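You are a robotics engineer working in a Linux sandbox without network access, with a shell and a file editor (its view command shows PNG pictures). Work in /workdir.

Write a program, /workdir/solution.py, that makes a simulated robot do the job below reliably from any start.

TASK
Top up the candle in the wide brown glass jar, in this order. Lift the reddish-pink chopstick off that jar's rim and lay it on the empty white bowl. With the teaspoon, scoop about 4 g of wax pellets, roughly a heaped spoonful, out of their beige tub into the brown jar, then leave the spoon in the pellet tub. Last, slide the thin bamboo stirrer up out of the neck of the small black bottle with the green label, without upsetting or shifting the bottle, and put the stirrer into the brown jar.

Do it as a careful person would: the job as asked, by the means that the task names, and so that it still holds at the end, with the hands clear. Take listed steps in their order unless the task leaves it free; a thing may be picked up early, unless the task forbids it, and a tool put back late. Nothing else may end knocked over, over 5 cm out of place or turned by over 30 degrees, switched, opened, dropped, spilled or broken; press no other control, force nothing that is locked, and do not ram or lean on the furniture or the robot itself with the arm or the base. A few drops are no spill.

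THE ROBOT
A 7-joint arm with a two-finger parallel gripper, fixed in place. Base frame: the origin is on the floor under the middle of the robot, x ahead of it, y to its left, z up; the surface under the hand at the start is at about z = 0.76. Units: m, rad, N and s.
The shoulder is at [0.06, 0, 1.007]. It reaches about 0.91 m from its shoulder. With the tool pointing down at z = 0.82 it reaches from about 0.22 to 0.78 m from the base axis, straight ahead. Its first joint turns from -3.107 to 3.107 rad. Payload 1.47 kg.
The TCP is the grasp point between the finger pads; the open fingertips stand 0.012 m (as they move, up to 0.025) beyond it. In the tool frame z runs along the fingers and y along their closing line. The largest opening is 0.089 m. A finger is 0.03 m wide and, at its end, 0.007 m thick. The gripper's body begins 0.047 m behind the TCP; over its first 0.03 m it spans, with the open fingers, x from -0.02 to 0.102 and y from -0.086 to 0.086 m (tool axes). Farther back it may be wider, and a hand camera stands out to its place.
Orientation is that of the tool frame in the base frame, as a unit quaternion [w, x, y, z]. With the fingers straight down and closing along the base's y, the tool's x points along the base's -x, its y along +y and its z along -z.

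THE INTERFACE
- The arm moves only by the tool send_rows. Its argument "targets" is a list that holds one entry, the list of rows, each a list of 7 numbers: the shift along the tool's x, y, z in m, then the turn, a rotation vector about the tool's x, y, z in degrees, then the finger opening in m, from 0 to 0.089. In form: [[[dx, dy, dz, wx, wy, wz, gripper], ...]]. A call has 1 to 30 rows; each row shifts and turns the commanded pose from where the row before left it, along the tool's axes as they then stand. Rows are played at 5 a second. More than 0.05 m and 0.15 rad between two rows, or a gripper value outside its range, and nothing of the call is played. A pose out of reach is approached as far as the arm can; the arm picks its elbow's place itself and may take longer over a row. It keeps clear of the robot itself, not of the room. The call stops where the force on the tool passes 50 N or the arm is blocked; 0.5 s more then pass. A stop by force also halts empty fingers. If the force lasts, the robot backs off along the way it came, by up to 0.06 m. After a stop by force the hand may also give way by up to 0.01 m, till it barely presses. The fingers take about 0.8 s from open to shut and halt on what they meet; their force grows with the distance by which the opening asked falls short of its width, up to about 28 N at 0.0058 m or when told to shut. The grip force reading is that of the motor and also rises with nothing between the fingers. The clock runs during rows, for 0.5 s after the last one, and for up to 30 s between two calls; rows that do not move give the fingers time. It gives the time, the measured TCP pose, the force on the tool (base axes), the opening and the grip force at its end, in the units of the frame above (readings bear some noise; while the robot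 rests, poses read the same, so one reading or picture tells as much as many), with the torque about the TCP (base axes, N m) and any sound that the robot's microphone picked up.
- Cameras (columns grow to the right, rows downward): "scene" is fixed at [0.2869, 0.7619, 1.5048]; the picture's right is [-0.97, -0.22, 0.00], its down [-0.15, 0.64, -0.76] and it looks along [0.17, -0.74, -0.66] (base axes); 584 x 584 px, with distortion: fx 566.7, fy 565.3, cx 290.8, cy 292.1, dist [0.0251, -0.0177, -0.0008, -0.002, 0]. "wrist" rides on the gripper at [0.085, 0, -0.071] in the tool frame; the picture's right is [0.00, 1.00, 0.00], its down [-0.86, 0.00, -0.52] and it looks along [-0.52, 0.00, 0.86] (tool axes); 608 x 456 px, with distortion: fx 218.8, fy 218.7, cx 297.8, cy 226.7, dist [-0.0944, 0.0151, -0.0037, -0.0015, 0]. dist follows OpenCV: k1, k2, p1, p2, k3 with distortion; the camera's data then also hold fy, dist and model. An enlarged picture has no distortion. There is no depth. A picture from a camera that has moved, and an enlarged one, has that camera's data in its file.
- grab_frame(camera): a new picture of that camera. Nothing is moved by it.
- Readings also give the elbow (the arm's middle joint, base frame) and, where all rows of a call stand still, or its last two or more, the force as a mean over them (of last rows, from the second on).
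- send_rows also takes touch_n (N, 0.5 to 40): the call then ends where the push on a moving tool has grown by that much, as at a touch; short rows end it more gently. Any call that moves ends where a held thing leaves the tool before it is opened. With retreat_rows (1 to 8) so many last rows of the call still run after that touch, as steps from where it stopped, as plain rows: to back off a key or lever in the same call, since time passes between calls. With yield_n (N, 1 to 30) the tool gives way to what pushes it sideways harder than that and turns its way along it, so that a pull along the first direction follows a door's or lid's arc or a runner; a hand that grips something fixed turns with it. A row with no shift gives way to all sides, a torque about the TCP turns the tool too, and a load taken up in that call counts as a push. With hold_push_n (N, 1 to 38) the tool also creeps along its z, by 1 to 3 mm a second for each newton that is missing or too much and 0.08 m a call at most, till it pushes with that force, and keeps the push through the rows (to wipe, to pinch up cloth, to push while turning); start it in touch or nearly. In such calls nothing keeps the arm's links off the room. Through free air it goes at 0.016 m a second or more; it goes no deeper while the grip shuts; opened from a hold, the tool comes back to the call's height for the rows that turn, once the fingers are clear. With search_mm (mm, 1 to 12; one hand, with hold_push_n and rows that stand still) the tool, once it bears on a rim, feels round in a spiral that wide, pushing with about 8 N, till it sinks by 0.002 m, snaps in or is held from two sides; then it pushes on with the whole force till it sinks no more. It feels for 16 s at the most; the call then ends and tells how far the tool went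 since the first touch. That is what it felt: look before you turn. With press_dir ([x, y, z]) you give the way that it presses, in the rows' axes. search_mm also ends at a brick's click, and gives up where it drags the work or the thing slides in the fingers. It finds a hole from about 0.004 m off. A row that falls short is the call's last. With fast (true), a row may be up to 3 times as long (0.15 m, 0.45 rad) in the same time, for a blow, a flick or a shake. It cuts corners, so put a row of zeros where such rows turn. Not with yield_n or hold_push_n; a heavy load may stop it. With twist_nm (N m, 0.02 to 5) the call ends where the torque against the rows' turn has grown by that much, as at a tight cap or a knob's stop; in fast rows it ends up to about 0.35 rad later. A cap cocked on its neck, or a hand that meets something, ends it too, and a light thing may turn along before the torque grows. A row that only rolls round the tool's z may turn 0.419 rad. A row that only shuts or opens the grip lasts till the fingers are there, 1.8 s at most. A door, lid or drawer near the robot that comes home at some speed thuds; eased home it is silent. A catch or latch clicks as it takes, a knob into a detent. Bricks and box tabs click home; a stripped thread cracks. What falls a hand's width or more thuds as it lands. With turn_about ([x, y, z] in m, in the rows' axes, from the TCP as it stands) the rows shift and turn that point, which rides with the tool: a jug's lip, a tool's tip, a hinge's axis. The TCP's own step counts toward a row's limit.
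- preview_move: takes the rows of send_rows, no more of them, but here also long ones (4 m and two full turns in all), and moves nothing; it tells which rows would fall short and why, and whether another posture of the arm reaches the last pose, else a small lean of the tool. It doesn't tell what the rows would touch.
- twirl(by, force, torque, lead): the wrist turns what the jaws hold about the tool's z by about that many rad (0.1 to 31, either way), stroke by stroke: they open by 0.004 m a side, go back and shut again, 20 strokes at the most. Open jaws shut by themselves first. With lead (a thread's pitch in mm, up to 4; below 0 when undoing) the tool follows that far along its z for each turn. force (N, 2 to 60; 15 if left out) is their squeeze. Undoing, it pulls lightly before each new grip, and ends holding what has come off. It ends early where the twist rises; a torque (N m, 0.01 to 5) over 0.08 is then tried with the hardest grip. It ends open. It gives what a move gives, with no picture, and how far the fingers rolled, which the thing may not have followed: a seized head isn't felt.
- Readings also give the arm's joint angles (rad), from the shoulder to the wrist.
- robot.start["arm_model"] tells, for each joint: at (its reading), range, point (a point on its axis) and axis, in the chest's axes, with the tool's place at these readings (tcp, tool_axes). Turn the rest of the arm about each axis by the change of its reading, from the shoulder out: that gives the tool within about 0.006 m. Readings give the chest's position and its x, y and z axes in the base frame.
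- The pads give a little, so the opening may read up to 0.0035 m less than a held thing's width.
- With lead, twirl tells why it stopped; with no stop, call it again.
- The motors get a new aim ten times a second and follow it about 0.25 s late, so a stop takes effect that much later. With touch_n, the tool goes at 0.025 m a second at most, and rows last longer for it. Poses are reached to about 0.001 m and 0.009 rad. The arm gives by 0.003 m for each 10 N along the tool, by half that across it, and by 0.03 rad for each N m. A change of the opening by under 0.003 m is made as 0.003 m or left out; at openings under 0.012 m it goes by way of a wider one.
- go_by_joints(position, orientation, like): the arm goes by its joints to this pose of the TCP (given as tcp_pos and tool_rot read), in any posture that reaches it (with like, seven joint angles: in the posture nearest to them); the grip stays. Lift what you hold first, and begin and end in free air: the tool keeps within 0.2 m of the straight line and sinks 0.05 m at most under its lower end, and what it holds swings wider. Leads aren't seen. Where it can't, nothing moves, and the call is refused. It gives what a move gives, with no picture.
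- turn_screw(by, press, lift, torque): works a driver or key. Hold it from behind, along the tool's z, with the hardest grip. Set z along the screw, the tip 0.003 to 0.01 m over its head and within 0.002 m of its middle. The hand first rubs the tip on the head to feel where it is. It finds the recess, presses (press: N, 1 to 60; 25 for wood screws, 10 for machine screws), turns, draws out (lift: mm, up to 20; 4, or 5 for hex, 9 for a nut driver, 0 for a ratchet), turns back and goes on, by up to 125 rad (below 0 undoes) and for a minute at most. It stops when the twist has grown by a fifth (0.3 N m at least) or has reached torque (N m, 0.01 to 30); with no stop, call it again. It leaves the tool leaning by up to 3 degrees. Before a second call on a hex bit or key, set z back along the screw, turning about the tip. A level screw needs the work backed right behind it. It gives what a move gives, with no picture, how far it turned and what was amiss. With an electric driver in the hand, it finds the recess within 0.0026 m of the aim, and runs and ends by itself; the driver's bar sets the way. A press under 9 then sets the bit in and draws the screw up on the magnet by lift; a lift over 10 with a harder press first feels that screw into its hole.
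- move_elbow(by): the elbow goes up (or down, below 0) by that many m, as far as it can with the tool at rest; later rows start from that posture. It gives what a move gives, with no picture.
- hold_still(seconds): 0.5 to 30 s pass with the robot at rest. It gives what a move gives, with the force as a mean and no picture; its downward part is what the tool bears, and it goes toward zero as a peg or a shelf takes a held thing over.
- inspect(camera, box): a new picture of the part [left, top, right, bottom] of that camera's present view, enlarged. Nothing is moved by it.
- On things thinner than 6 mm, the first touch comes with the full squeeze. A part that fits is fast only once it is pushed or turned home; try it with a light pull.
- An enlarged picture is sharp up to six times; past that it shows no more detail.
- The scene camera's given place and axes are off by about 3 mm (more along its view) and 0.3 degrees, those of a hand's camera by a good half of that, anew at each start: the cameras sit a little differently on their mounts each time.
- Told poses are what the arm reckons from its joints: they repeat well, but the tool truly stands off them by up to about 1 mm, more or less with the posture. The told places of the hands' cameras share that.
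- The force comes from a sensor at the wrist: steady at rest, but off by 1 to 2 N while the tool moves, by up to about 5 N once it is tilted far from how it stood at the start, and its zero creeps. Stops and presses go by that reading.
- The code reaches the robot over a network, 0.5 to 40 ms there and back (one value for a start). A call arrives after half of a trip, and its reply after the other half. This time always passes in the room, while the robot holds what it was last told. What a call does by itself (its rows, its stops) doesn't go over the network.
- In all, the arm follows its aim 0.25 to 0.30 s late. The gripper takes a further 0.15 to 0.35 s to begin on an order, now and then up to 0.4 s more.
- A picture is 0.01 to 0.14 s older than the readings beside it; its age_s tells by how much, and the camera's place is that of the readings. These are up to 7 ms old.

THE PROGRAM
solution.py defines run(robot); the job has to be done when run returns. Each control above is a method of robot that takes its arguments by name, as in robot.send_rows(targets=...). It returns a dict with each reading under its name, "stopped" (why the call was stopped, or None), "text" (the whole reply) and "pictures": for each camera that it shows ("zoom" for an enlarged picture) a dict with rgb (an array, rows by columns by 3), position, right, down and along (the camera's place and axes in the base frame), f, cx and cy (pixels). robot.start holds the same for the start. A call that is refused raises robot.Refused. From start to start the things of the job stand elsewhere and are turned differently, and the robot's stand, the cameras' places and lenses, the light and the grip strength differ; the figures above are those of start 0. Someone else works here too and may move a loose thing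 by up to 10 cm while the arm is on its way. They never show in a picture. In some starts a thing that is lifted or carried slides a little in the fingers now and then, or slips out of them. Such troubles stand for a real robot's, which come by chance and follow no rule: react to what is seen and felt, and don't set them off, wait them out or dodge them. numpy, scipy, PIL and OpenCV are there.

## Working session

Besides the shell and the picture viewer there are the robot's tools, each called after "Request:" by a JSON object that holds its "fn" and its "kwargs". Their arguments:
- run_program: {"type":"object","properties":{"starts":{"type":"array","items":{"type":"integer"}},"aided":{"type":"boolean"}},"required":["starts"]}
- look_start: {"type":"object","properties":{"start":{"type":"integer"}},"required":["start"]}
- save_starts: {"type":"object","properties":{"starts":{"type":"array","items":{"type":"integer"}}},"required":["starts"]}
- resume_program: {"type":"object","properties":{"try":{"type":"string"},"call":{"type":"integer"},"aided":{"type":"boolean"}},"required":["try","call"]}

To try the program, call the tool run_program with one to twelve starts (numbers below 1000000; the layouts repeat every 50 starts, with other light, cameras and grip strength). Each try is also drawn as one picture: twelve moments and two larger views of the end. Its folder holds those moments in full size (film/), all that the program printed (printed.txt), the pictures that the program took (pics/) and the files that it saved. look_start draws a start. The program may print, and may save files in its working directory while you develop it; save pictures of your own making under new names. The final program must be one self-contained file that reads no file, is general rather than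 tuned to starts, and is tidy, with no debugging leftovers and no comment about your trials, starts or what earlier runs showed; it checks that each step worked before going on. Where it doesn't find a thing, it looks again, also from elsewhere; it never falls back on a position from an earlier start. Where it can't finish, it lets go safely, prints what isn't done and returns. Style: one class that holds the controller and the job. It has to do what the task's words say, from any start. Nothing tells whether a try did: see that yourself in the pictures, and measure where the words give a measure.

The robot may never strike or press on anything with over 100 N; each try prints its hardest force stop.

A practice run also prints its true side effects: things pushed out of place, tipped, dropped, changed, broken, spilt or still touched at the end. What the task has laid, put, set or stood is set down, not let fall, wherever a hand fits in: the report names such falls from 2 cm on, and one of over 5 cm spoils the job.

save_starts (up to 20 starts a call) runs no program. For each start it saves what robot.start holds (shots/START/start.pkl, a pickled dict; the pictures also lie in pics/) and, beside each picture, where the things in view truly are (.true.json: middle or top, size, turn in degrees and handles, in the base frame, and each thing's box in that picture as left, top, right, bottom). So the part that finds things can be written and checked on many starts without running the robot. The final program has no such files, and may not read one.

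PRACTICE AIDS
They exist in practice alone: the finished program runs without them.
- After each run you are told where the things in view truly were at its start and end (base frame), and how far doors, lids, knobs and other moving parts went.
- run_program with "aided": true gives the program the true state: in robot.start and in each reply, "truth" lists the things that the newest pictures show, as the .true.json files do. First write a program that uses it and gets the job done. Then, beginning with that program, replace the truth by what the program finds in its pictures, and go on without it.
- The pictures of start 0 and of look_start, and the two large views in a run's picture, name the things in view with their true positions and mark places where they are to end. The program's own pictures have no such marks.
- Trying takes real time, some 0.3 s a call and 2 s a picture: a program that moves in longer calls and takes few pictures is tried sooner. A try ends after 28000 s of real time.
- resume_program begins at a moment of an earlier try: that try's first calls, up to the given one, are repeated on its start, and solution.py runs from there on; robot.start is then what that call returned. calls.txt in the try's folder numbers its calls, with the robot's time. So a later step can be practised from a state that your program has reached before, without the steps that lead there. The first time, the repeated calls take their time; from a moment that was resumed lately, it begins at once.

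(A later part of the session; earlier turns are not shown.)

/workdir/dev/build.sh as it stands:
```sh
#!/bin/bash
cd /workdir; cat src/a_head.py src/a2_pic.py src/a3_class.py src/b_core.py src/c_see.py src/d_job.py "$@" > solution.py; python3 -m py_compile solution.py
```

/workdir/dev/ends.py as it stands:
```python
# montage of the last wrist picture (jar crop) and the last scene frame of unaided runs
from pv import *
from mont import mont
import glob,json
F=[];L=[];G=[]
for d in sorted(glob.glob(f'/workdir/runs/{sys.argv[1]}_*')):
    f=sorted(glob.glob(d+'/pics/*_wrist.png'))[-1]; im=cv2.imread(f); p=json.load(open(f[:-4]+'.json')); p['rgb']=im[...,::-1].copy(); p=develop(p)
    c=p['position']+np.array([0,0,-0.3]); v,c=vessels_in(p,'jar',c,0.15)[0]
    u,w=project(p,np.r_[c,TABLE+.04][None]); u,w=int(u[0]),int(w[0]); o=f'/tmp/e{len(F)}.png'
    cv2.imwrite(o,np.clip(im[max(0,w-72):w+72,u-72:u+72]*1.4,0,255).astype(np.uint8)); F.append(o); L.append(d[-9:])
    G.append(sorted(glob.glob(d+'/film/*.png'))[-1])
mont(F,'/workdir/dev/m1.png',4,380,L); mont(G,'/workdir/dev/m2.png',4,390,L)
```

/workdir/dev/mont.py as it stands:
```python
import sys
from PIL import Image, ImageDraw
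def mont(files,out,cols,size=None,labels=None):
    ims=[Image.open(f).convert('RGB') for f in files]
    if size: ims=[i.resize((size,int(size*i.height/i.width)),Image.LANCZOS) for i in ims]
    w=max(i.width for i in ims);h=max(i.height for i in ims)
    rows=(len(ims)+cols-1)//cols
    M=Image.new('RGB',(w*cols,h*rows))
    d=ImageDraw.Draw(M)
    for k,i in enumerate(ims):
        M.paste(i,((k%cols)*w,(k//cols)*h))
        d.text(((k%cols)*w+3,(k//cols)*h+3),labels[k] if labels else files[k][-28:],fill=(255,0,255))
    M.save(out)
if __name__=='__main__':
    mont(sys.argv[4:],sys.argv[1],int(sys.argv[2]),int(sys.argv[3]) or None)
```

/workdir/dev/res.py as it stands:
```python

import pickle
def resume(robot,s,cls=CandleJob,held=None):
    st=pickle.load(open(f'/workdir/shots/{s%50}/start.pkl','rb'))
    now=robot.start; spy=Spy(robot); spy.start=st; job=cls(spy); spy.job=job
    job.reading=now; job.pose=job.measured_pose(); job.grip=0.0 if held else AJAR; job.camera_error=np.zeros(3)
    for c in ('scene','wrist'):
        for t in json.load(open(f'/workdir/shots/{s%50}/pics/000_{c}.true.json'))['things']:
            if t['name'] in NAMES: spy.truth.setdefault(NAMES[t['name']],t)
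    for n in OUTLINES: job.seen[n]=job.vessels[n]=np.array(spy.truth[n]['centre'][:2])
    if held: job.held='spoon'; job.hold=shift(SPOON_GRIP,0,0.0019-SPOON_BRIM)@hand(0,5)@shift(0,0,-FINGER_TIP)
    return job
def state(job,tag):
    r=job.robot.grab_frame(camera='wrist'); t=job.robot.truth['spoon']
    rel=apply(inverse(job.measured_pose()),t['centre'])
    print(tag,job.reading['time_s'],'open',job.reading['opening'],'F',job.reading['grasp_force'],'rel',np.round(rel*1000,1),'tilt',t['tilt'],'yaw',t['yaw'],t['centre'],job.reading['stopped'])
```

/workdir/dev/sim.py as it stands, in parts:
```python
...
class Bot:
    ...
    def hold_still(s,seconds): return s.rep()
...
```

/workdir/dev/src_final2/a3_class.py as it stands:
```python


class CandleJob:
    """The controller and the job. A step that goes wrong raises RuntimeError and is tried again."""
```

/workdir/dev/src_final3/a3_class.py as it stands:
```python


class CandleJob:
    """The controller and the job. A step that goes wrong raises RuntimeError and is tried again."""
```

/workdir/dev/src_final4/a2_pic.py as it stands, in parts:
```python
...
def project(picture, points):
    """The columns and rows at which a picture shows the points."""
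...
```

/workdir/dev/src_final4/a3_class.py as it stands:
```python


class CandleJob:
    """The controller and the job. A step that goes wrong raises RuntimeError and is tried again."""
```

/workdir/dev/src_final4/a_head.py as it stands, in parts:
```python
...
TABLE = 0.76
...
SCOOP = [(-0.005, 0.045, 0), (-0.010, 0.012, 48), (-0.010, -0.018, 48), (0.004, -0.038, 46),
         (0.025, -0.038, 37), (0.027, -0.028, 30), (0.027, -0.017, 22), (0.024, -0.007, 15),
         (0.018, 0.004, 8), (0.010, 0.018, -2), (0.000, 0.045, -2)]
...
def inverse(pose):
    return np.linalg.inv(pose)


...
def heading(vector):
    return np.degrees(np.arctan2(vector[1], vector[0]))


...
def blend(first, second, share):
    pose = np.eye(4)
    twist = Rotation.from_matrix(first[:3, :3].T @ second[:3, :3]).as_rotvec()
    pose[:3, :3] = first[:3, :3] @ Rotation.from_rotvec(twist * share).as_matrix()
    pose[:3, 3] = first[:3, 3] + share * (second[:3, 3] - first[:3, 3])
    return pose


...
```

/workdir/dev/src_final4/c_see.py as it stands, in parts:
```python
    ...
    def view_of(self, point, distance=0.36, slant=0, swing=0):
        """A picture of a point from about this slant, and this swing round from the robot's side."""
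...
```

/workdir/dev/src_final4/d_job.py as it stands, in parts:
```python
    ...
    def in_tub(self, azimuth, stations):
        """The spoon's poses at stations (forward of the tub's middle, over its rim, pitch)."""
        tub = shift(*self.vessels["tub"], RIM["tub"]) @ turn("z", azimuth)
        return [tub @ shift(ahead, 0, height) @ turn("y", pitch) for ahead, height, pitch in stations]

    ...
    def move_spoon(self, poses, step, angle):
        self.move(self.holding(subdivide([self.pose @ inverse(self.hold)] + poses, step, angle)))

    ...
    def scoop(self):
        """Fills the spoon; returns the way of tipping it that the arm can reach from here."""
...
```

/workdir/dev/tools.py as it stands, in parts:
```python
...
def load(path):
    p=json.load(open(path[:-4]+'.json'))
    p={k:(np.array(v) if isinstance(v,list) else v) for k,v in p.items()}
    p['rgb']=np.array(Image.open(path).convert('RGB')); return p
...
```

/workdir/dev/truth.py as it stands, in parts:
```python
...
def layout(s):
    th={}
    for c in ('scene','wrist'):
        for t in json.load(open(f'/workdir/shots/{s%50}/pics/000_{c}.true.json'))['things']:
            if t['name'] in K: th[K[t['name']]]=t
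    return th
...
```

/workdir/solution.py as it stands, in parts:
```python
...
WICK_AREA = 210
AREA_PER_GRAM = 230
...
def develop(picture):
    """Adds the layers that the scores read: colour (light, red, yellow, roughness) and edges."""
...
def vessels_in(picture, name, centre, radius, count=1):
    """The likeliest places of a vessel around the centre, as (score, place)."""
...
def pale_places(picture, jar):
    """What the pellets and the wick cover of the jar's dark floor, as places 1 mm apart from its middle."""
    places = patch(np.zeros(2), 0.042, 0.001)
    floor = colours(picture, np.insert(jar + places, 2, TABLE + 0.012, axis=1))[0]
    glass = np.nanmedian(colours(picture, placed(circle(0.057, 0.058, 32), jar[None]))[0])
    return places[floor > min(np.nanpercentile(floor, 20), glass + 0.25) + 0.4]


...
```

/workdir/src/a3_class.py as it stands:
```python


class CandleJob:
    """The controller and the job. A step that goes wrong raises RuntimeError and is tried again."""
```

Request:
{"fn": "run_program", "kwargs": {"starts": [5016,5018,5022,5023,5026,5029,5034,5035,5037,5038,5042,5045]}}

```text
start 5016: the program ran to its end; ended at 209 s after 130 calls; force stops 0; side effects: none; picture: runs/037_start5016/film.png
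truly, at the start (base frame, m): rosewood chopstick middle [0.652, -0.284, 0.843], turned 77.0 degrees; weighing bowl middle [0.706, -0.459, 0.788], turned -170.0 degrees; teaspoon middle [0.436, 0.046, 0.767], turned 146.0 degrees; wax pellet tub middle [0.398, -0.316, 0.804], turned -158.0 degrees; amber candle jar middle [0.659, -0.307, 0.817], turned -90.0 degrees; bamboo stirrer middle [0.812, -0.086, 0.838], turned 78.0 degrees; oil bottle middle [0.813, -0.08, 0.79], turned -102.0 degrees
truly, at the end (base frame, m): rosewood chopstick middle [0.695, -0.464, 0.82], turned -165.0 degrees; weighing bowl middle [0.706, -0.459, 0.788], turned -170.0 degrees; teaspoon middle [0.381, -0.308, 0.839], turned -24.0 degrees; wax pellet tub middle [0.399, -0.316, 0.804], turned -157.0 degrees; amber candle jar middle [0.659, -0.307, 0.817], turned -90.0 degrees; bamboo stirrer middle [0.67, -0.316, 0.812], turned -149.0 degrees; oil bottle middle [0.813, -0.08, 0.79], turned -102.0 degrees; rose petal middle [0.612, -0.201, 0.763], turned 11.0 degrees; rose petal middle [0.579, -0.196, 0.763], turned 8.0 degrees; rose petal middle [0.621, -0.196, 0.763], turned -80.0 degrees; rose petal middle [0.637, -0.202, 0.763], turned -57.0 degrees; rose petal middle [0.594, -0.183, 0.763], turned 6.0 degrees; rose bud middle [0.701, -0.226, 0.765], turned -79.0 degrees; rose bud middle [0.71, -0.238, 0.765], turned -78.0 degrees; rose bud middle [0.706, -0.215, 0.766], turned 105.0 degrees; dark chopstick middle [0.841, -0.262, 0.851], turned 45.0 degrees
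truly, parts that move: lighter key slides from 0 (shut) to 4 (open) mm: -0 at the start, -0 to -0 on the way, -0 at the end
The job is done.

start 5018: the program ran to its end; ended at 204 s after 129 calls; force stops 0; side effects: none; picture: runs/037_start5018/film.png
truly, at the start (base frame, m): rosewood chopstick middle [0.284, 0.652, 0.843], turned 168.0 degrees; weighing bowl middle [0.465, 0.532, 0.788], turned -89.0 degrees; teaspoon middle [0.228, 0.49, 0.767], turned 166.0 degrees; wax pellet tub middle [0.377, 0.341, 0.804], turned 116.0 degrees; amber candle jar middle [0.307, 0.659, 0.817], turned 0.0 degrees; bamboo stirrer middle [0.085, 0.812, 0.838], turned 168.0 degrees; oil bottle middle [0.079, 0.813, 0.79], turned -12.0 degrees
truly, at the end (base frame, m): rosewood chopstick middle [0.464, 0.519, 0.82], turned -106.0 degrees; weighing bowl middle [0.465, 0.532, 0.788], turned -89.0 degrees; teaspoon middle [0.37, 0.318, 0.838], turned 70.0 degrees; wax pellet tub middle [0.377, 0.341, 0.804], turned 116.0 degrees; amber candle jar middle [0.307, 0.659, 0.817], turned 0.0 degrees; bamboo stirrer middle [0.316, 0.658, 0.811], turned 106.0 degrees; oil bottle middle [0.08, 0.813, 0.79], turned -12.0 degrees; rose petal middle [0.201, 0.612, 0.763], turned 101.0 degrees; rose petal middle [0.196, 0.579, 0.763], turned 98.0 degrees; rose petal middle [0.195, 0.621, 0.763], turned 10.0 degrees; rose petal middle [0.202, 0.637, 0.763], turned 33.0 degrees; rose petal middle [0.182, 0.594, 0.763], turned 96.0 degrees; rose bud middle [0.225, 0.701, 0.765], turned 11.0 degrees; rose bud middle [0.238, 0.71, 0.765], turned 12.0 degrees; rose bud middle [0.214, 0.706, 0.766], turned -165.0 degrees; dark chopstick middle [0.262, 0.841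, 0.851], turned 135.0 degrees
The job is done.

start 5022: the program ran to its end; ended at 205 s after 130 calls; force stops 0; side effects: none; picture: runs/037_start5022/film.png
truly, at the start (base frame, m): rosewood chopstick middle [0.602, -0.134, 0.843], turned 77.0 degrees; weighing bowl middle [0.714, -0.328, 0.788], turned 98.0 degrees; teaspoon middle [0.396, 0.104, 0.767], turned -45.0 degrees; wax pellet tub middle [0.377, -0.304, 0.804], turned -37.0 degrees; amber candle jar middle [0.609, -0.157, 0.817], turned -90.0 degrees; bamboo stirrer middle [0.762, 0.064, 0.838], turned 78.0 degrees; oil bottle middle [0.763, 0.07, 0.79], turned -102.0 degrees
truly, at the end (base frame, m): rosewood chopstick middle [0.699, -0.333, 0.82], turned -165.0 degrees; weighing bowl middle [0.714, -0.328, 0.788], turned 98.0 degrees; teaspoon middle [0.356, -0.3, 0.839], turned -13.0 degrees; wax pellet tub middle [0.377, -0.305, 0.804], turned -37.0 degrees; amber candle jar middle [0.609, -0.157, 0.817], turned -90.0 degrees; bamboo stirrer middle [0.613, -0.149, 0.811], turned 179.0 degrees; oil bottle middle [0.763, 0.07, 0.79], turned -102.0 degrees; rose petal middle [0.562, -0.051, 0.763], turned 11.0 degrees; rose petal middle [0.529, -0.046, 0.763], turned 8.0 degrees; rose petal middle [0.571, -0.045, 0.763], turned -80.0 degrees; rose petal middle [0.587, -0.052, 0.763], turned -57.0 degrees; rose petal middle [0.544, -0.032, 0.763], turned 6.0 degrees; rose bud middle [0.651, -0.076, 0.765], turned -79.0 degrees; rose bud middle [0.66, -0.088, 0.765], turned -78.0 degrees; rose bud middle [0.656, -0.065, 0.766], turned 105.0 degrees; dark chopstick middle [0.791, -0.112, 0.851], turned 45.0 degrees
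The job is done.

start 5023: the program ran to its end; ended at 213 s after 179 calls; force stops 0; side effects: none; picture: runs/037_start5023/film.png
truly, at the start (base frame, m): rosewood chopstick middle [0.284, 0.652, 0.843], turned 168.0 degrees; weighing bowl middle [0.49, 0.685, 0.788], turned -120.0 degrees; teaspoon middle [0.285, 0.313, 0.767], turned 160.0 degrees; wax pellet tub middle [0.089, 0.403, 0.804], turned 146.0 degrees; amber candle jar middle [0.307, 0.659, 0.817], turned 0.0 degrees; bamboo stirrer middle [0.085, 0.812, 0.838], turned 168.0 degrees; oil bottle middle [0.079, 0.813, 0.79], turned -12.0 degrees; rose petal middle [0.196, 0.579, 0.763], turned 98.0 degrees; rose petal middle [0.182, 0.594, 0.763], turned 96.0 degrees
truly, at the end (base frame, m): rosewood chopstick middle [0.479, 0.691, 0.82], turned 150.0 degrees; weighing bowl middle [0.49, 0.685, 0.788], turned -121.0 degrees; teaspoon middle [0.083, 0.383, 0.839], turned 70.0 degrees; wax pellet tub middle [0.093, 0.404, 0.804], turned 146.0 degrees; amber candle jar middle [0.307, 0.659, 0.817], turned 0.0 degrees; bamboo stirrer middle [0.317, 0.659, 0.811], turned 109.0 degrees; oil bottle middle [0.079, 0.813, 0.79], turned -12.0 degrees; rose petal middle [0.201, 0.612, 0.763], turned 101.0 degrees; rose petal middle [0.196, 0.579, 0.763], turned 98.0 degrees; rose petal middle [0.195, 0.621, 0.763], turned 10.0 degrees; rose petal middle [0.202, 0.637, 0.763], turned 33.0 degrees; rose petal middle [0.182, 0.594, 0.763], turned 96.0 degrees; rose bud middle [0.225, 0.701, 0.765], turned 11.0 degrees; rose bud middle [0.238, 0.71, 0.765], turned 12.0 degrees; rose bud middle [0.214, 0.706, 0.766], turned -165.0 degrees; dark chopstick middle [0.262, 0.841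, 0.851], turned 135.0 degrees
The job is done.

start 5026: the program ran to its end; ended at 213 s after 165 calls; force stops 0; side effects: none; picture: runs/037_start5026/film.png
truly, at the start (base frame, m): rosewood chopstick middle [0.284, 0.702, 0.843], turned 168.0 degrees; weighing bowl middle [0.491, 0.697, 0.788], turned 14.0 degrees; teaspoon middle [0.024, 0.434, 0.767], turned 47.0 degrees; wax pellet tub middle [0.496, 0.436, 0.804], turned -158.0 degrees; amber candle jar middle [0.307, 0.709, 0.817], turned 0.0 degrees; bamboo stirrer middle [0.085, 0.862, 0.838], turned 168.0 degrees; oil bottle middle [0.079, 0.863, 0.79], turned -12.0 degrees
truly, at the end (base frame, m): rosewood chopstick middle [0.483, 0.691, 0.82], turned -150.0 degrees; weighing bowl middle [0.491, 0.697, 0.788], turned 14.0 degrees; teaspoon middle [0.5, 0.416, 0.838], turned 103.0 degrees; wax pellet tub middle [0.496, 0.437, 0.804], turned -158.0 degrees; amber candle jar middle [0.307, 0.709, 0.817], turned 0.0 degrees; bamboo stirrer middle [0.315, 0.706, 0.811], turned -145.0 degrees; oil bottle middle [0.08, 0.863, 0.79], turned -12.0 degrees; rose petal middle [0.201, 0.662, 0.763], turned 101.0 degrees; rose petal middle [0.196, 0.629, 0.763], turned 98.0 degrees; rose petal middle [0.195, 0.671, 0.763], turned 10.0 degrees; rose petal middle [0.202, 0.687, 0.763], turned 33.0 degrees; rose petal middle [0.182, 0.644, 0.763], turned 96.0 degrees; rose bud middle [0.225, 0.751, 0.765], turned 11.0 degrees; rose bud middle [0.238, 0.76, 0.765], turned 12.0 degrees; rose bud middle [0.214, 0.756, 0.766], turned -165.0 degrees; dark chopstick middle [0.262, 0.891, 0.851], turned 135.0 degrees
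truly, parts that move: lighter key slides from 0 (shut) to 4 (open) mm: -0 at the start, -0 to -0 on the way, -0 at the end
The job is done.

start 5029: the program ran to its end; ended at 210 s after 131 calls; force stops 0; side effects: none; picture: runs/037_start5029/film.png
truly, at the start (base frame, m): rosewood chopstick middle [0.652, -0.284, 0.843], turned 77.0 degrees; weighing bowl middle [0.662, -0.474, 0.788], turned -74.0 degrees; teaspoon middle [0.338, 0.069, 0.767], turned 117.0 degrees; wax pellet tub middle [0.49, -0.509, 0.804], turned -6.0 degrees; amber candle jar middle [0.659, -0.307, 0.817], turned -90.0 degrees; bamboo stirrer middle [0.812, -0.086, 0.838], turned 78.0 degrees; oil bottle middle [0.813, -0.08, 0.79], turned -102.0 degrees; rose petal middle [0.579, -0.196, 0.763], turned 8.0 degrees; rose petal middle [0.594, -0.183, 0.763], turned 6.0 degrees; rose petal middle [0.612, -0.201, 0.763], turned 11.0 degrees; rose petal middle [0.621, -0.196, 0.763], turned -80.0 degrees; rose petal middle [0.637, -0.202, 0.763], turned -57.0 degrees
truly, at the end (base frame, m): rosewood chopstick middle [0.647, -0.466, 0.82], turned 150.0 degrees; weighing bowl middle [0.662, -0.474, 0.788], turned -74.0 degrees; teaspoon middle [0.469, -0.514, 0.838], turned 20.0 degrees; wax pellet tub middle [0.49, -0.509, 0.804], turned -6.0 degrees; amber candle jar middle [0.659, -0.307, 0.817], turned -90.0 degrees; bamboo stirrer middle [0.67, -0.315, 0.812], turned -144.0 degrees; oil bottle middle [0.813, -0.08, 0.79], turned -102.0 degrees; rose petal middle [0.612, -0.201, 0.763], turned 11.0 degrees; rose petal middle [0.579, -0.196, 0.763], turned 8.0 degrees; rose petal middle [0.621, -0.196, 0.763], turned -80.0 degrees; rose petal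 middle [0.637, -0.202, 0.763], turned -57.0 degrees; rose petal middle [0.594, -0.183, 0.763], turned 6.0 degrees; rose bud middle [0.701, -0.226, 0.765], turned -79.0 degrees; rose bud middle [0.71, -0.238, 0.765], turned -78.0 degrees; rose bud middle [0.706, -0.215, 0.766], turned 105.0 degrees; rose bud middle [0.726, -0.235, 0.767], turned -115.0 degrees
truly, parts that move: lighter key slides from 0 (shut) to 4 (open) mm: -0 at the start, -0 to -0 on the way, -0 at the end
The job is done.

start 5034: the program ran to its end; ended at 205 s after 128 calls; force stops 0; side effects: none; picture: runs/037_start5034/film.png
truly, at the start (base frame, m): rosewood chopstick middle [0.652, -0.284, 0.843], turned 78.0 degrees; weighing bowl middle [0.627, -0.486, 0.788], turned 55.0 degrees; teaspoon middle [0.288, -0.037, 0.767], turned -97.0 degrees; wax pellet tub middle [0.509, -0.113, 0.804], turned -106.0 degrees; amber candle jar middle [0.659, -0.307, 0.817], turned -90.0 degrees; bamboo stirrer middle [0.812, -0.085, 0.838], turned 78.0 degrees; oil bottle middle [0.813, -0.079, 0.79], turned -102.0 degrees; rose petal middle [0.579, -0.196, 0.763], turned 8.0 degrees; rose petal middle [0.612, -0.201, 0.763], turned 11.0 degrees; rose petal middle [0.637, -0.202, 0.763], turned -57.0 degrees; rose petal middle [0.674, -0.109, 0.763], turned -102.0 degrees
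truly, at the end (base frame, m): rosewood chopstick middle [0.614, -0.486, 0.82], turned -180.0 degrees; weighing bowl middle [0.627, -0.486, 0.788], turned 55.0 degrees; teaspoon middle [0.491, -0.106, 0.839], turned -27.0 degrees; wax pellet tub middle [0.509, -0.114, 0.804], turned -106.0 degrees; amber candle jar middle [0.659, -0.307, 0.817], turned -90.0 degrees; bamboo stirrer middle [0.653, -0.317, 0.812], turned -12.0 degrees; oil bottle middle [0.813, -0.079, 0.79], turned -102.0 degrees; rose petal middle [0.612, -0.201, 0.763], turned 11.0 degrees; rose petal middle [0.579, -0.196, 0.763], turned 8.0 degrees; rose petal middle [0.621, -0.195, 0.763], turned -80.0 degrees; rose petal middle [0.637, -0.202, 0.763], turned -57.0 degrees; rose petal middle [0.594, -0.182, 0.763], turned 6.0 degrees; rose bud middle [0.701, -0.225, 0.765], turned -79.0 degrees; rose bud middle [0.71, -0.238, 0.765], turned -78.0 degrees; rose bud middle [0.706, -0.214, 0.766], turned 105.0 degrees; dark chopstick middle [0.841, -0.262, 0.851], turned 45.0 degrees
truly, parts that move: lighter key slides from 0 (shut) to 4 (open) mm: -0 at the start, -0 to -0 on the way, -0 at the end
The job is done.

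start 5035: the program ran to its end; ended at 246 s after 185 calls; force stops 0; side effects: none; picture: runs/037_start5035/film.png
truly, at the start (base frame, m): rosewood chopstick middle [0.284, 0.702, 0.843], turned 168.0 degrees; weighing bowl middle [0.466, 0.655, 0.788], turned 158.0 degrees; teaspoon middle [0.197, 0.374, 0.767], turned 14.0 degrees; wax pellet tub middle [0.138, 0.559, 0.804], turned 178.0 degrees; amber candle jar middle [0.307, 0.709, 0.817], turned 0.0 degrees; bamboo stirrer middle [0.085, 0.862, 0.838], turned 168.0 degrees; oil bottle middle [0.079, 0.863, 0.79], turned -12.0 degrees; lighter key middle [-0.262, 0.625, 0.78], slid to -0.0 (shut 0.0, open 0.004); candle lighter middle [-0.237, 0.625, 0.769], turned 0.0 degrees
truly, at the end (base frame, m): rosewood chopstick middle [0.461, 0.65, 0.82], turned -136.0 degrees; weighing bowl middle [0.466, 0.655, 0.788], turned 157.0 degrees; teaspoon middle [0.133, 0.541, 0.839], turned 71.0 degrees; wax pellet tub middle [0.139, 0.56, 0.804], turned 178.0 degrees; amber candle jar middle [0.307, 0.71, 0.817], turned 0.0 degrees; bamboo stirrer middle [0.314, 0.702, 0.811], turned -166.0 degrees; oil bottle middle [0.08, 0.863, 0.79], turned -12.0 degrees; rose petal middle [0.201, 0.662, 0.763], turned 101.0 degrees; rose petal middle [0.196, 0.629, 0.763], turned 98.0 degrees; rose petal middle [0.195, 0.671, 0.763], turned 10.0 degrees; rose petal middle [0.202, 0.687, 0.763], turned 33.0 degrees; rose petal middle [0.182, 0.644, 0.763], turned 96.0 degrees; rose bud middle [0.225, 0.751, 0.765], turned 11.0 degrees; rose bud middle [0.238, 0.76, 0.765], turned 12.0 degrees; rose bud middle [0.214, 0.756, 0.766], turned -165.0 degrees; dark chopstick middle [0.262, 0.891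, 0.851], turned 135.0 degrees
truly, parts that move: lighter key slides from 0 (shut) to 4 (open) mm: -0 at the start, -0 to -0 on the way, -0 at the end
Trying to spoon the pellets into the jar: the spoon was moved.
The job is done.

start 5037: the program ran to its end; ended at 209 s after 129 calls; force stops 0; side effects: none; picture: runs/037_start5037/film.png
truly, at the start (base frame, m): rosewood chopstick middle [0.652, -0.234, 0.843], turned 77.0 degrees; weighing bowl middle [0.64, -0.431, 0.788], turned -78.0 degrees; teaspoon middle [0.459, 0.099, 0.767], turned 78.0 degrees; wax pellet tub middle [0.427, -0.274, 0.804], turned 103.0 degrees; amber candle jar middle [0.659, -0.257, 0.817], turned -90.0 degrees; bamboo stirrer middle [0.812, -0.036, 0.838], turned 78.0 degrees; oil bottle middle [0.813, -0.03, 0.79], turned -102.0 degrees; rose petal middle [0.579, -0.146, 0.763], turned 8.0 degrees; rose petal middle [0.612, -0.151, 0.763], turned 11.0 degrees; rose petal middle [0.637, -0.152, 0.763], turned -57.0 degrees
truly, at the end (base frame, m): rosewood chopstick middle [0.632, -0.431, 0.82], turned 180.0 degrees; weighing bowl middle [0.64, -0.431, 0.788], turned -78.0 degrees; teaspoon middle [0.408, -0.266, 0.838], turned -22.0 degrees; wax pellet tub middle [0.427, -0.274, 0.804], turned 103.0 degrees; amber candle jar middle [0.659, -0.257, 0.817], turned -90.0 degrees; bamboo stirrer middle [0.654, -0.26, 0.811], turned -23.0 degrees; oil bottle middle [0.813, -0.03, 0.79], turned -102.0 degrees; rose petal middle [0.612, -0.151, 0.763], turned 11.0 degrees; rose petal middle [0.579, -0.146, 0.763], turned 8.0 degrees; rose petal middle [0.621, -0.146, 0.763], turned -80.0 degrees; rose petal middle [0.637, -0.152, 0.763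], turned -57.0 degrees; rose petal middle [0.594, -0.133, 0.763], turned 6.0 degrees; rose bud middle [0.701, -0.176, 0.765], turned -79.0 degrees; rose bud middle [0.71, -0.188, 0.765], turned -78.0 degrees; rose bud middle [0.706, -0.165, 0.766], turned 105.0 degrees; dark chopstick middle [0.841, -0.212, 0.851], turned 45.0 degrees
truly, parts that move: right table drawer slides from 0 (shut) to 320 (open) mm: 0 at the start, 0 to 0 on the way, 0 at the end; lighter key slides from 0 (shut) to 4 (open) mm: -0 at the start, -0 to -0 on the way, -0 at the end
The job is done.

start 5038: the program ran to its end; ended at 255 s after 171 calls; force stops 0; side effects: none; picture: runs/037_start5038/film.png
truly, at the start (base frame, m): rosewood chopstick middle [0.284, 0.652, 0.843], turned 168.0 degrees; weighing bowl middle [0.483, 0.579, 0.788], turned -99.0 degrees; teaspoon middle [0.26, 0.334, 0.767], turned 11.0 degrees; wax pellet tub middle [0.493, 0.357, 0.804], turned -106.0 degrees; amber candle jar middle [0.307, 0.659, 0.817], turned 0.0 degrees; bamboo stirrer middle [0.085, 0.812, 0.838], turned 168.0 degrees; oil bottle middle [0.079, 0.813, 0.79], turned -12.0 degrees; rose petal middle [0.196, 0.579, 0.763], turned 98.0 degrees; rose petal middle [0.182, 0.594, 0.763], turned 96.0 degrees; rose petal middle [0.201, 0.612, 0.763], turned 101.0 degrees; rose petal middle [0.195, 0.621, 0.763], turned 10.0 degrees; rose petal middle [0.202, 0.637, 0.763], turned 33.0 degrees
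truly, at the end (base frame, m): rosewood chopstick middle [0.484, 0.571, 0.82], turned -90.0 degrees; weighing bowl middle [0.483, 0.579, 0.788], turned -99.0 degrees; teaspoon middle [0.486, 0.337, 0.839], turned 70.0 degrees; wax pellet tub middle [0.495, 0.357, 0.804], turned -107.0 degrees; amber candle jar middle [0.307, 0.659, 0.817], turned 0.0 degrees; bamboo stirrer middle [0.315, 0.664, 0.811], turned 148.0 degrees; oil bottle middle [0.079, 0.813, 0.79], turned -12.0 degrees; rose petal middle [0.201, 0.612, 0.763], turned 101.0 degrees; rose petal middle [0.196, 0.579, 0.763], turned 98.0 degrees; rose petal middle [0.195, 0.621, 0.763], turned 10.0 degrees; rose petal middle [0.202, 0.637, 0.763], turned 33.0 degrees; rose petal middle [0.182, 0.594, 0.763], turned 96.0 degrees; rose bud middle [0.225, 0.701, 0.765], turned 11.0 degrees; rose bud middle [0.238, 0.71, 0.765], turned 12.0 degrees; rose bud middle [0.214, 0.706, 0.766], turned -165.0 degrees; dark chopstick middle [0.262, 0.841, 0.851], turned 135.0 degrees
Trying to spoon the pellets into the jar: the spoon was moved.
The job is done.

start 5042: the program ran to its end; ended at 294 s after 218 calls; force stops 0; side effects: none; picture: runs/037_start5042/film.png
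truly, at the start (base frame, m): rosewood chopstick middle [0.334, 0.652, 0.843], turned 168.0 degrees; weighing bowl middle [0.531, 0.62, 0.788], turned 24.0 degrees; teaspoon middle [-0.024, 0.436, 0.767], turned -26.0 degrees; wax pellet tub middle [0.567, 0.382, 0.804], turned 48.0 degrees; amber candle jar middle [0.357, 0.659, 0.817], turned 0.0 degrees; bamboo stirrer middle [0.135, 0.812, 0.838], turned 168.0 degrees; oil bottle middle [0.129, 0.813, 0.79], turned -12.0 degrees; rose petal middle [0.246, 0.579, 0.763], turned 98.0 degrees
truly, at the end (base frame, m): rosewood chopstick middle [0.519, 0.615, 0.82], turned -150.0 degrees; weighing bowl middle [0.531, 0.62, 0.788], turned 23.0 degrees; teaspoon middle [0.568, 0.361, 0.839], turned 97.0 degrees; wax pellet tub middle [0.567, 0.382, 0.804], turned 48.0 degrees; amber candle jar middle [0.357, 0.659, 0.817], turned 0.0 degrees; bamboo stirrer middle [0.35, 0.668, 0.812], turned 16.0 degrees; oil bottle middle [0.129, 0.813, 0.79], turned -12.0 degrees; rose petal middle [0.251, 0.612, 0.763], turned 101.0 degrees; rose petal middle [0.246, 0.579, 0.763], turned 98.0 degrees; rose petal middle [0.245, 0.621, 0.763], turned 10.0 degrees; rose petal middle [0.252, 0.637, 0.763], turned 33.0 degrees; rose petal middle [0.232, 0.594, 0.763], turned 96.0 degrees; rose bud middle [0.275, 0.701, 0.765], turned 11.0 degrees; rose bud middle [0.288, 0.71, 0.765], turned 12.0 degrees; rose bud middle [0.264, 0.706, 0.766], turned -165.0 degrees; dark chopstick middle [0.312, 0.841, 0.851], turned 135.0 degrees
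truly, parts that move: right table drawer slides from 0 (shut) to 320 (open) mm: 0 at the start, 0 to 0 on the way, 0 at the end; lighter key slides from 0 (shut) to 4 (open) mm: -0 at the start, -0 to -0 on the way, -0 at the end; kitchen scale tare button slides from 0 (shut) to 2 (open) mm: -0 at the start, -0 to -0 on the way, -0 at the end
Trying to spoon the pellets into the jar: the spoon was moved.
The job is done.

start 5045: the program ran to its end; ended at 292 s after 188 calls; force stops 0; side effects: none; picture: runs/037_start5045/film.png
truly, at the start (base frame, m): rosewood chopstick middle [0.284, 0.652, 0.843], turned 168.0 degrees; weighing bowl middle [0.485, 0.621, 0.788], turned 165.0 degrees; teaspoon middle [0.069, 0.49, 0.767], turned -35.0 degrees; wax pellet tub middle [0.446, 0.364, 0.804], turned 59.0 degrees; amber candle jar middle [0.307, 0.659, 0.817], turned 0.0 degrees; bamboo stirrer middle [0.085, 0.812, 0.838], turned 168.0 degrees; oil bottle middle [0.079, 0.813, 0.79], turned -12.0 degrees
truly, at the end (base frame, m): rosewood chopstick middle [0.485, 0.602, 0.82], turned -90.0 degrees; weighing bowl middle [0.485, 0.621, 0.788], turned 165.0 degrees; teaspoon middle [0.44, 0.347, 0.839], turned 71.0 degrees; wax pellet tub middle [0.446, 0.364, 0.804], turned 59.0 degrees; amber candle jar middle [0.307, 0.659, 0.817], turned 0.0 degrees; bamboo stirrer middle [0.3, 0.658, 0.811], turned 65.0 degrees; oil bottle middle [0.079, 0.813, 0.79], turned -11.0 degrees; rose petal middle [0.201, 0.612, 0.763], turned 101.0 degrees; rose petal middle [0.196, 0.579, 0.763], turned 98.0 degrees; rose petal middle [0.195, 0.621, 0.763], turned 10.0 degrees; rose petal middle [0.242, 0.671, 0.762], turned 97.0 degrees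; rose petal middle [0.202, 0.637, 0.763], turned 33.0 degrees; rose petal middle [0.182, 0.594, 0.763], turned 96.0 degrees; rose bud middle [0.225, 0.701, 0.765], turned 11.0 degrees; rose bud middle [0.238, 0.71, 0.765], turned 12.0 degrees; rose bud middle [0.214, 0.706, 0.766], turned -165.0 degrees
Trying to spoon the pellets into the jar: the spoon was moved.
Trying to spoon the pellets into the jar: the spoon was moved.
The job is done.
```

```bash
cd /workdir; cmp solution.py dev/final_4.py && echo same; cd dev; OMP_NUM_THREADS=1 python3 ends.py 037
cat > t15.py <<'E'
# pellet heap area in the picture the program took after pouring
from pv import *
import glob,json
for d in sorted(glob.glob('/workdir/runs/03[67]_*')):
    calls=[l.split() for l in open(d+'/calls.txt')]; holds=[int(c[0]) for c in calls if c[3]=='hold_still']
    pour=holds[-3]; n=next(int(c[0]) for c in calls if int(c[0])>pour and c[3]=='grab_frame')
    k=sum(c[3]=='grab_frame' and int(c[0])<=n for c in calls)
    fs=sorted(f for f in glob.glob(d+'/pics/*.png') if not f.split('/')[-1].startswith('000'))
    f=([f for f in fs if f.split('/')[-1].startswith(f'{n:03d}_')] if len(fs)!=sum(c[3]=='grab_frame' for c in calls) else [fs[k-1]])[0]
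    p=json.load(open(f[:-4]+'.json')); p['rgb']=cv2.imread(f)[...,::-1].copy(); p=develop(p)
    v,c=vessels_in(p,'jar',np.array(layout(int(d[-4:]))['jar']['centre']),0.02)[0]
    print(d[-4:],f'{(len(pale_places(p,c))-WICK_AREA)/AREA_PER_GRAM:.1f}g({v:.2f})',end='  ')
E
OMP_NUM_THREADS=1 python3 t15.py
```

```text
same
4001 3.9g(0.76)  4004 5.8g(0.63)  4005 3.5g(0.74)  4009 4.4g(0.76)  4010 4.5g(0.60)  4011 3.7g(0.69)  4013 3.7g(0.60)  4014 3.7g(0.78)  4020 4.8g(0.76)  4021 5.0g(0.76)  4028 3.3g(0.71)  4033 3.6g(0.78)  5016 4.2g(0.74)  5018 5.4g(0.80)  5022 2.7g(0.74)  5023 3.7g(0.59)  5026 20.4g(0.58)  5029 4.6g(0.73)  5034 3.9g(0.74)  5035 4.3g(0.74)  5037 4.7g(0.71)  5038 4.0g(0.73)  5042 5.5g(0.53)  5045 4.5g(0.69)  
```

View /workdir/dev/m1.png

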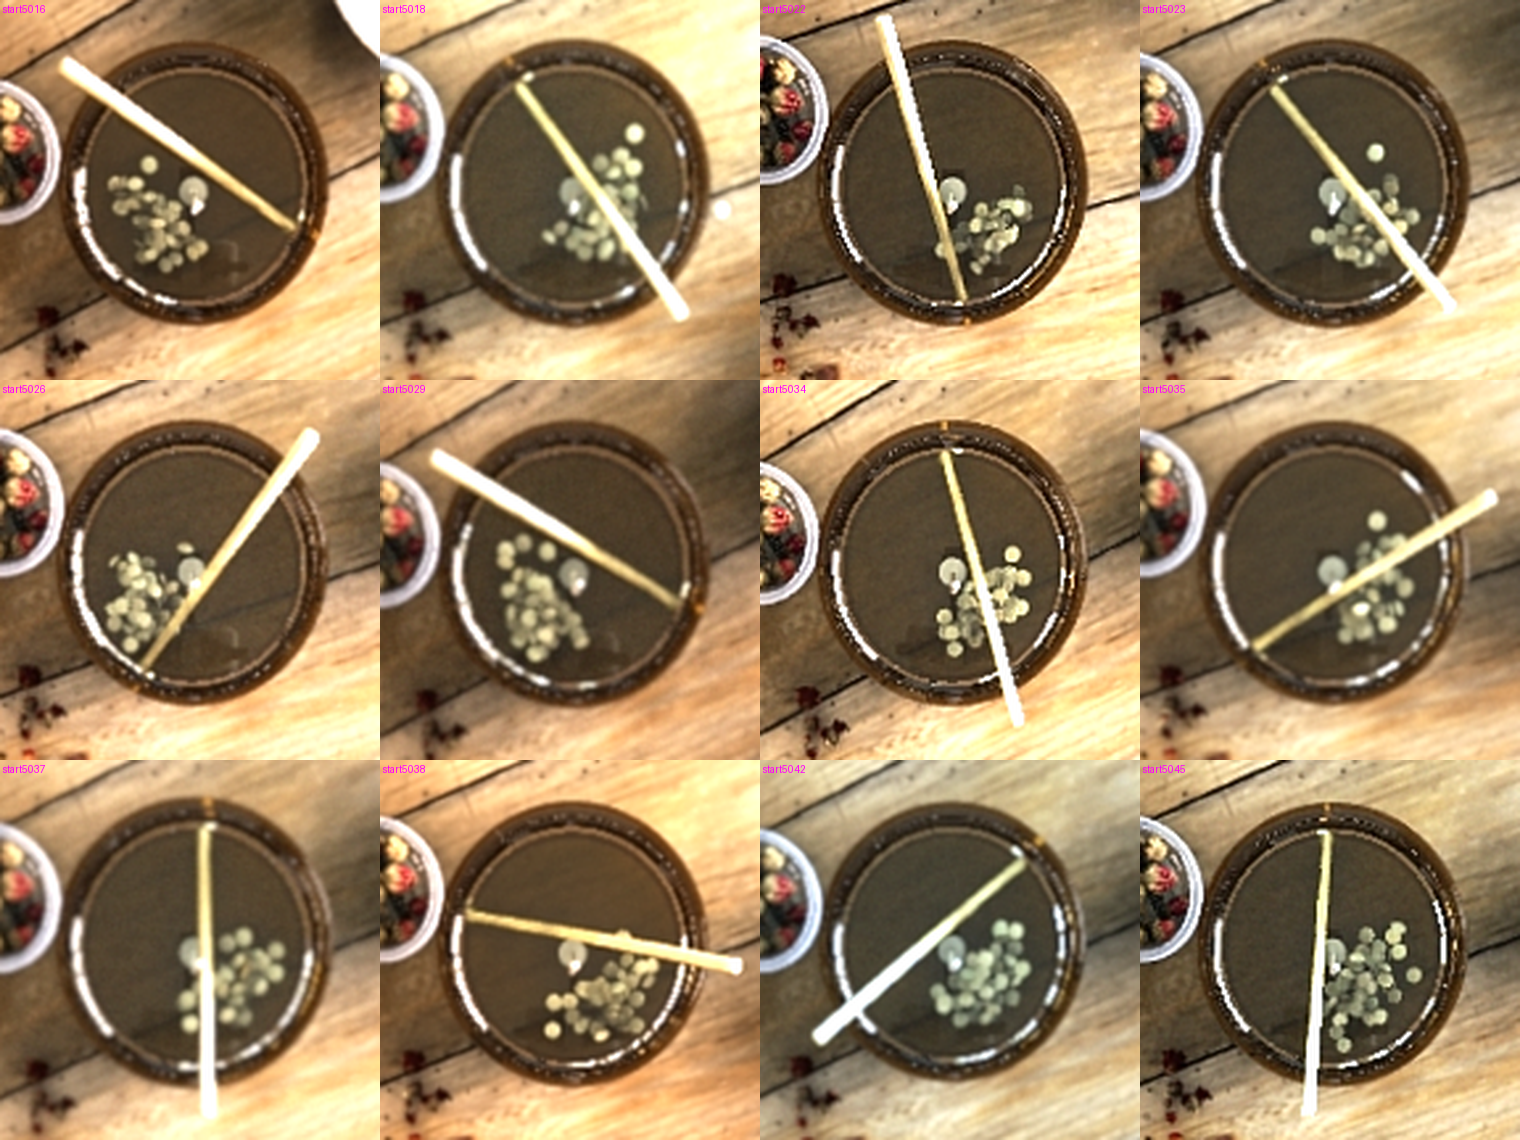

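View /workdir/dev/m2.png

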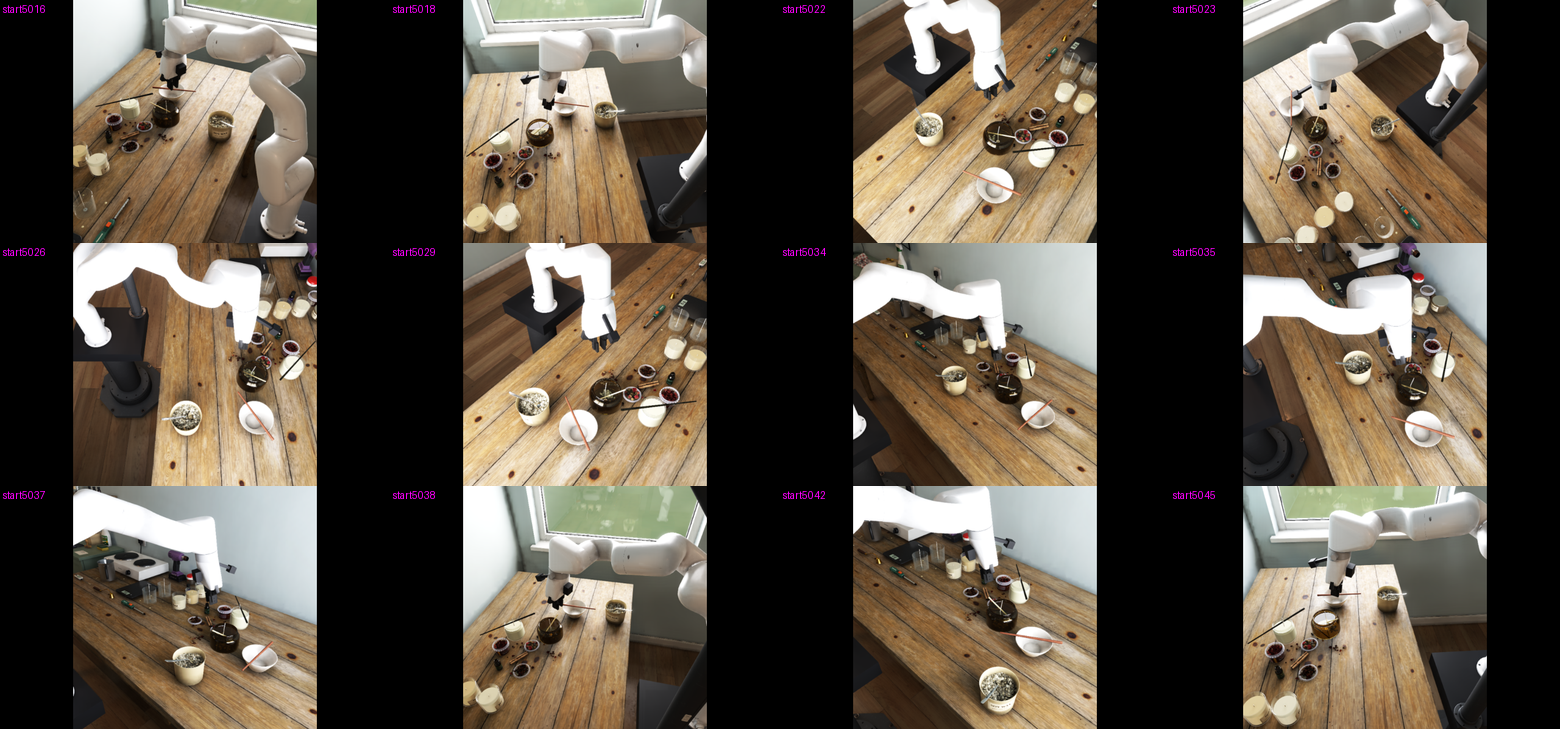

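```bash
cd /workdir/dev; cat > t16.py <<'E'
from pv import *
from mont import mont
import glob,json
F=[];Lb=[]
def crop(f,s,half,lab):
    p=json.load(open(f[:-4]+'.json')); im=cv2.imread(f); p['rgb']=im[...,::-1].copy(); p=develop(p)
    u,w=project(p,np.r_[layout(s)['jar']['centre'][:2],TABLE+.02][None]); u,w=int(u[0]),int(w[0]); o=f'/tmp/g{len(F)}.png'
    cv2.imwrite(o,np.clip(im[max(0,w-half):w+half,max(0,u-half):u+half]*1.2,0,255).astype(np.uint8)); F.append(o); Lb.append(lab)
for s in (5022,5026,5018):
    d=f'/workdir/runs/037_start{s}'
    calls=[l.split() for l in open(d+'/calls.txt')]; holds=[int(c[0]) for c in calls if c[3]=='hold_still']
    n=next(int(c[0]) for c in calls if int(c[0])>holds[-3] and c[3]=='grab_frame'); k=sum(c[3]=='grab_frame' and int(c[0])<=n for c in calls)
    fs=sorted(f for f in glob.glob(d+'/pics/*.png') if not f.split('/')[-1].startswith('000'))
    f=([f for f in fs if f.split('/')[-1].startswith(f'{n:03d}_')] if len(fs)!=sum(c[3]=='grab_frame' for c in calls) else [fs[k-1]])[0]
    crop(f,s,45 if s!=5018 else 90,f'{s} after pour')
fs=sorted(glob.glob('/workdir/runs/037_start5018/pics/*_wrist.png'))
crop(fs[4],5018,90,'5018 before'); crop(fs[-1],5018,90,'5018 end')
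crop(sorted(glob.glob('/workdir/runs/037_start5022/pics/*_wrist.png'))[-1],5022,45,'5022 end')
mont(F,'/workdir/dev/m1.png',3,400,Lb)
E
OMP_NUM_THREADS=1 python3 t16.py
```

```text
(no output)
```

View /workdir/dev/m1.png

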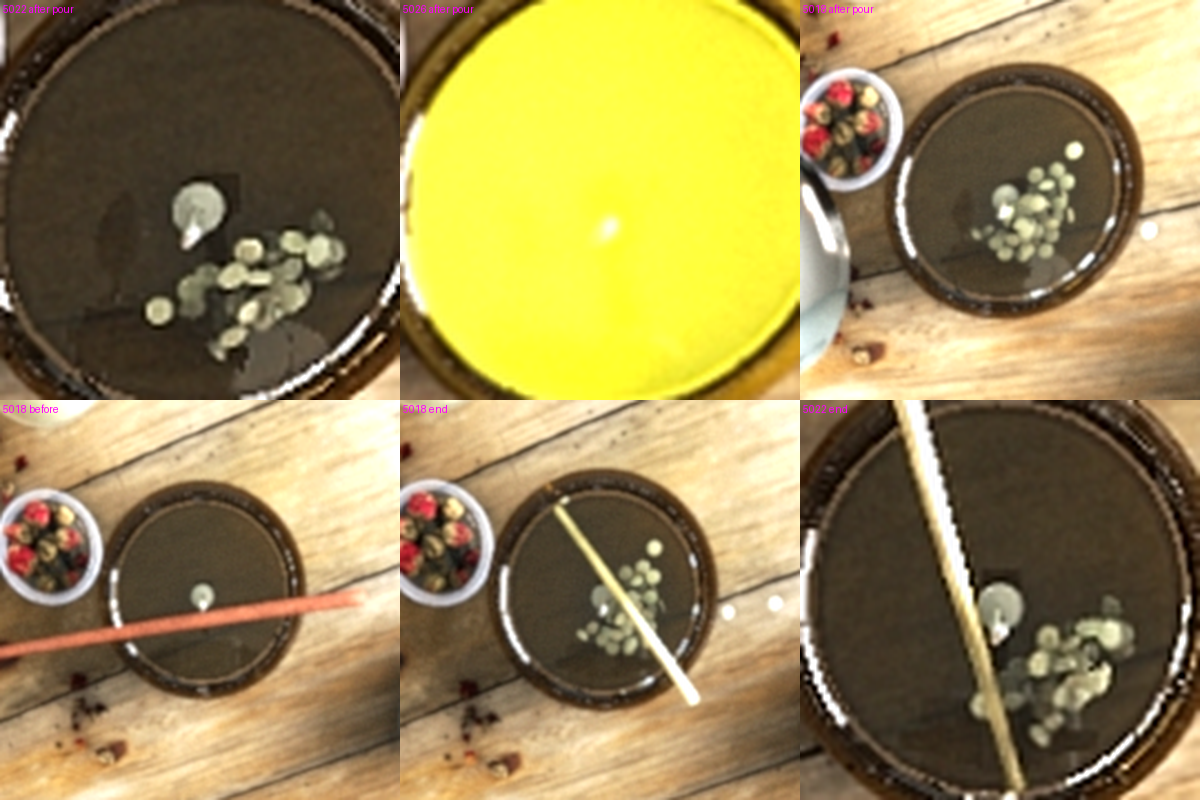

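```bash
cd /workdir
cat dev/weigh.py; grep -n hold_still runs/037_start5022/calls.txt; sed -n 76,86p runs/037_start5022/calls.txt
```

```text
def run(robot):
    spy=Spy(robot); job=Watch(spy); spy.job=job
    def step():
        if not job.held:
            for n in ('tub','jar'): job.find(n)
            job.pick_spoon()
        tip=job.scoop(); c=(job.vessels['tub']+job.vessels['jar'])/2; job.vessels['jar']=c
        job.has_moved=lambda n: False; job.pour(tip)
    job.attempt('weigh',step); print(*VALUES)
32:32 45.9 s hold_still
74:74 121.8 s hold_still
89:89 146.8 s hold_still
124:124 198.8 s hold_still
76 127.0 s send_rows
77 129.3 s go_by_joints
78 129.3 s grab_frame
79 129.4 s preview_move
80 134.3 s send_rows
81 134.3 s grab_frame
82 134.5 s preview_move
83 137.0 s send_rows
84 137.0 s grab_frame
85 137.1 s grab_frame
86 140.8 s send_rows
```

```bash
cd /workdir; cat > dev/x13.py <<'E'
def run(robot):
    job=resume(robot,22,Watch,held=True); job.sticks={}; job.has_moved=lambda n: False; job.has_slid=lambda: False
    for pitch,place in ((28,(0.42,-0.12)),(38,(0.40,0.02)),(48,(0.53,0.08))):
        job.vessels['jar']=np.array(place); tip=job.scoop()
        az=heading((job.pose@inverse(job.hold))[:3,0]); a,b=job.in_tub(az,SCOOP[:2])
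        job.move_spoon([blend(a,b,pitch/48)],0.004,2.5); job.robot.hold_still(seconds=1.0); job.move_spoon([a],0.008,5.0)
        job.pour(tip); p=job.view_of((*place,TABLE),0.30); u,v=project(p,np.array([[*place,TABLE]]))
        cv2.imwrite(f'shed{pitch}.png',p['rgb'][max(0,int(v[0])-75):int(v[0])+75,max(0,int(u[0])-75):int(u[0])+75,::-1])
E
dev/build.sh dev/aided.py dev/watch.py dev/res.py dev/x13.py
```

```text
(no output)
```

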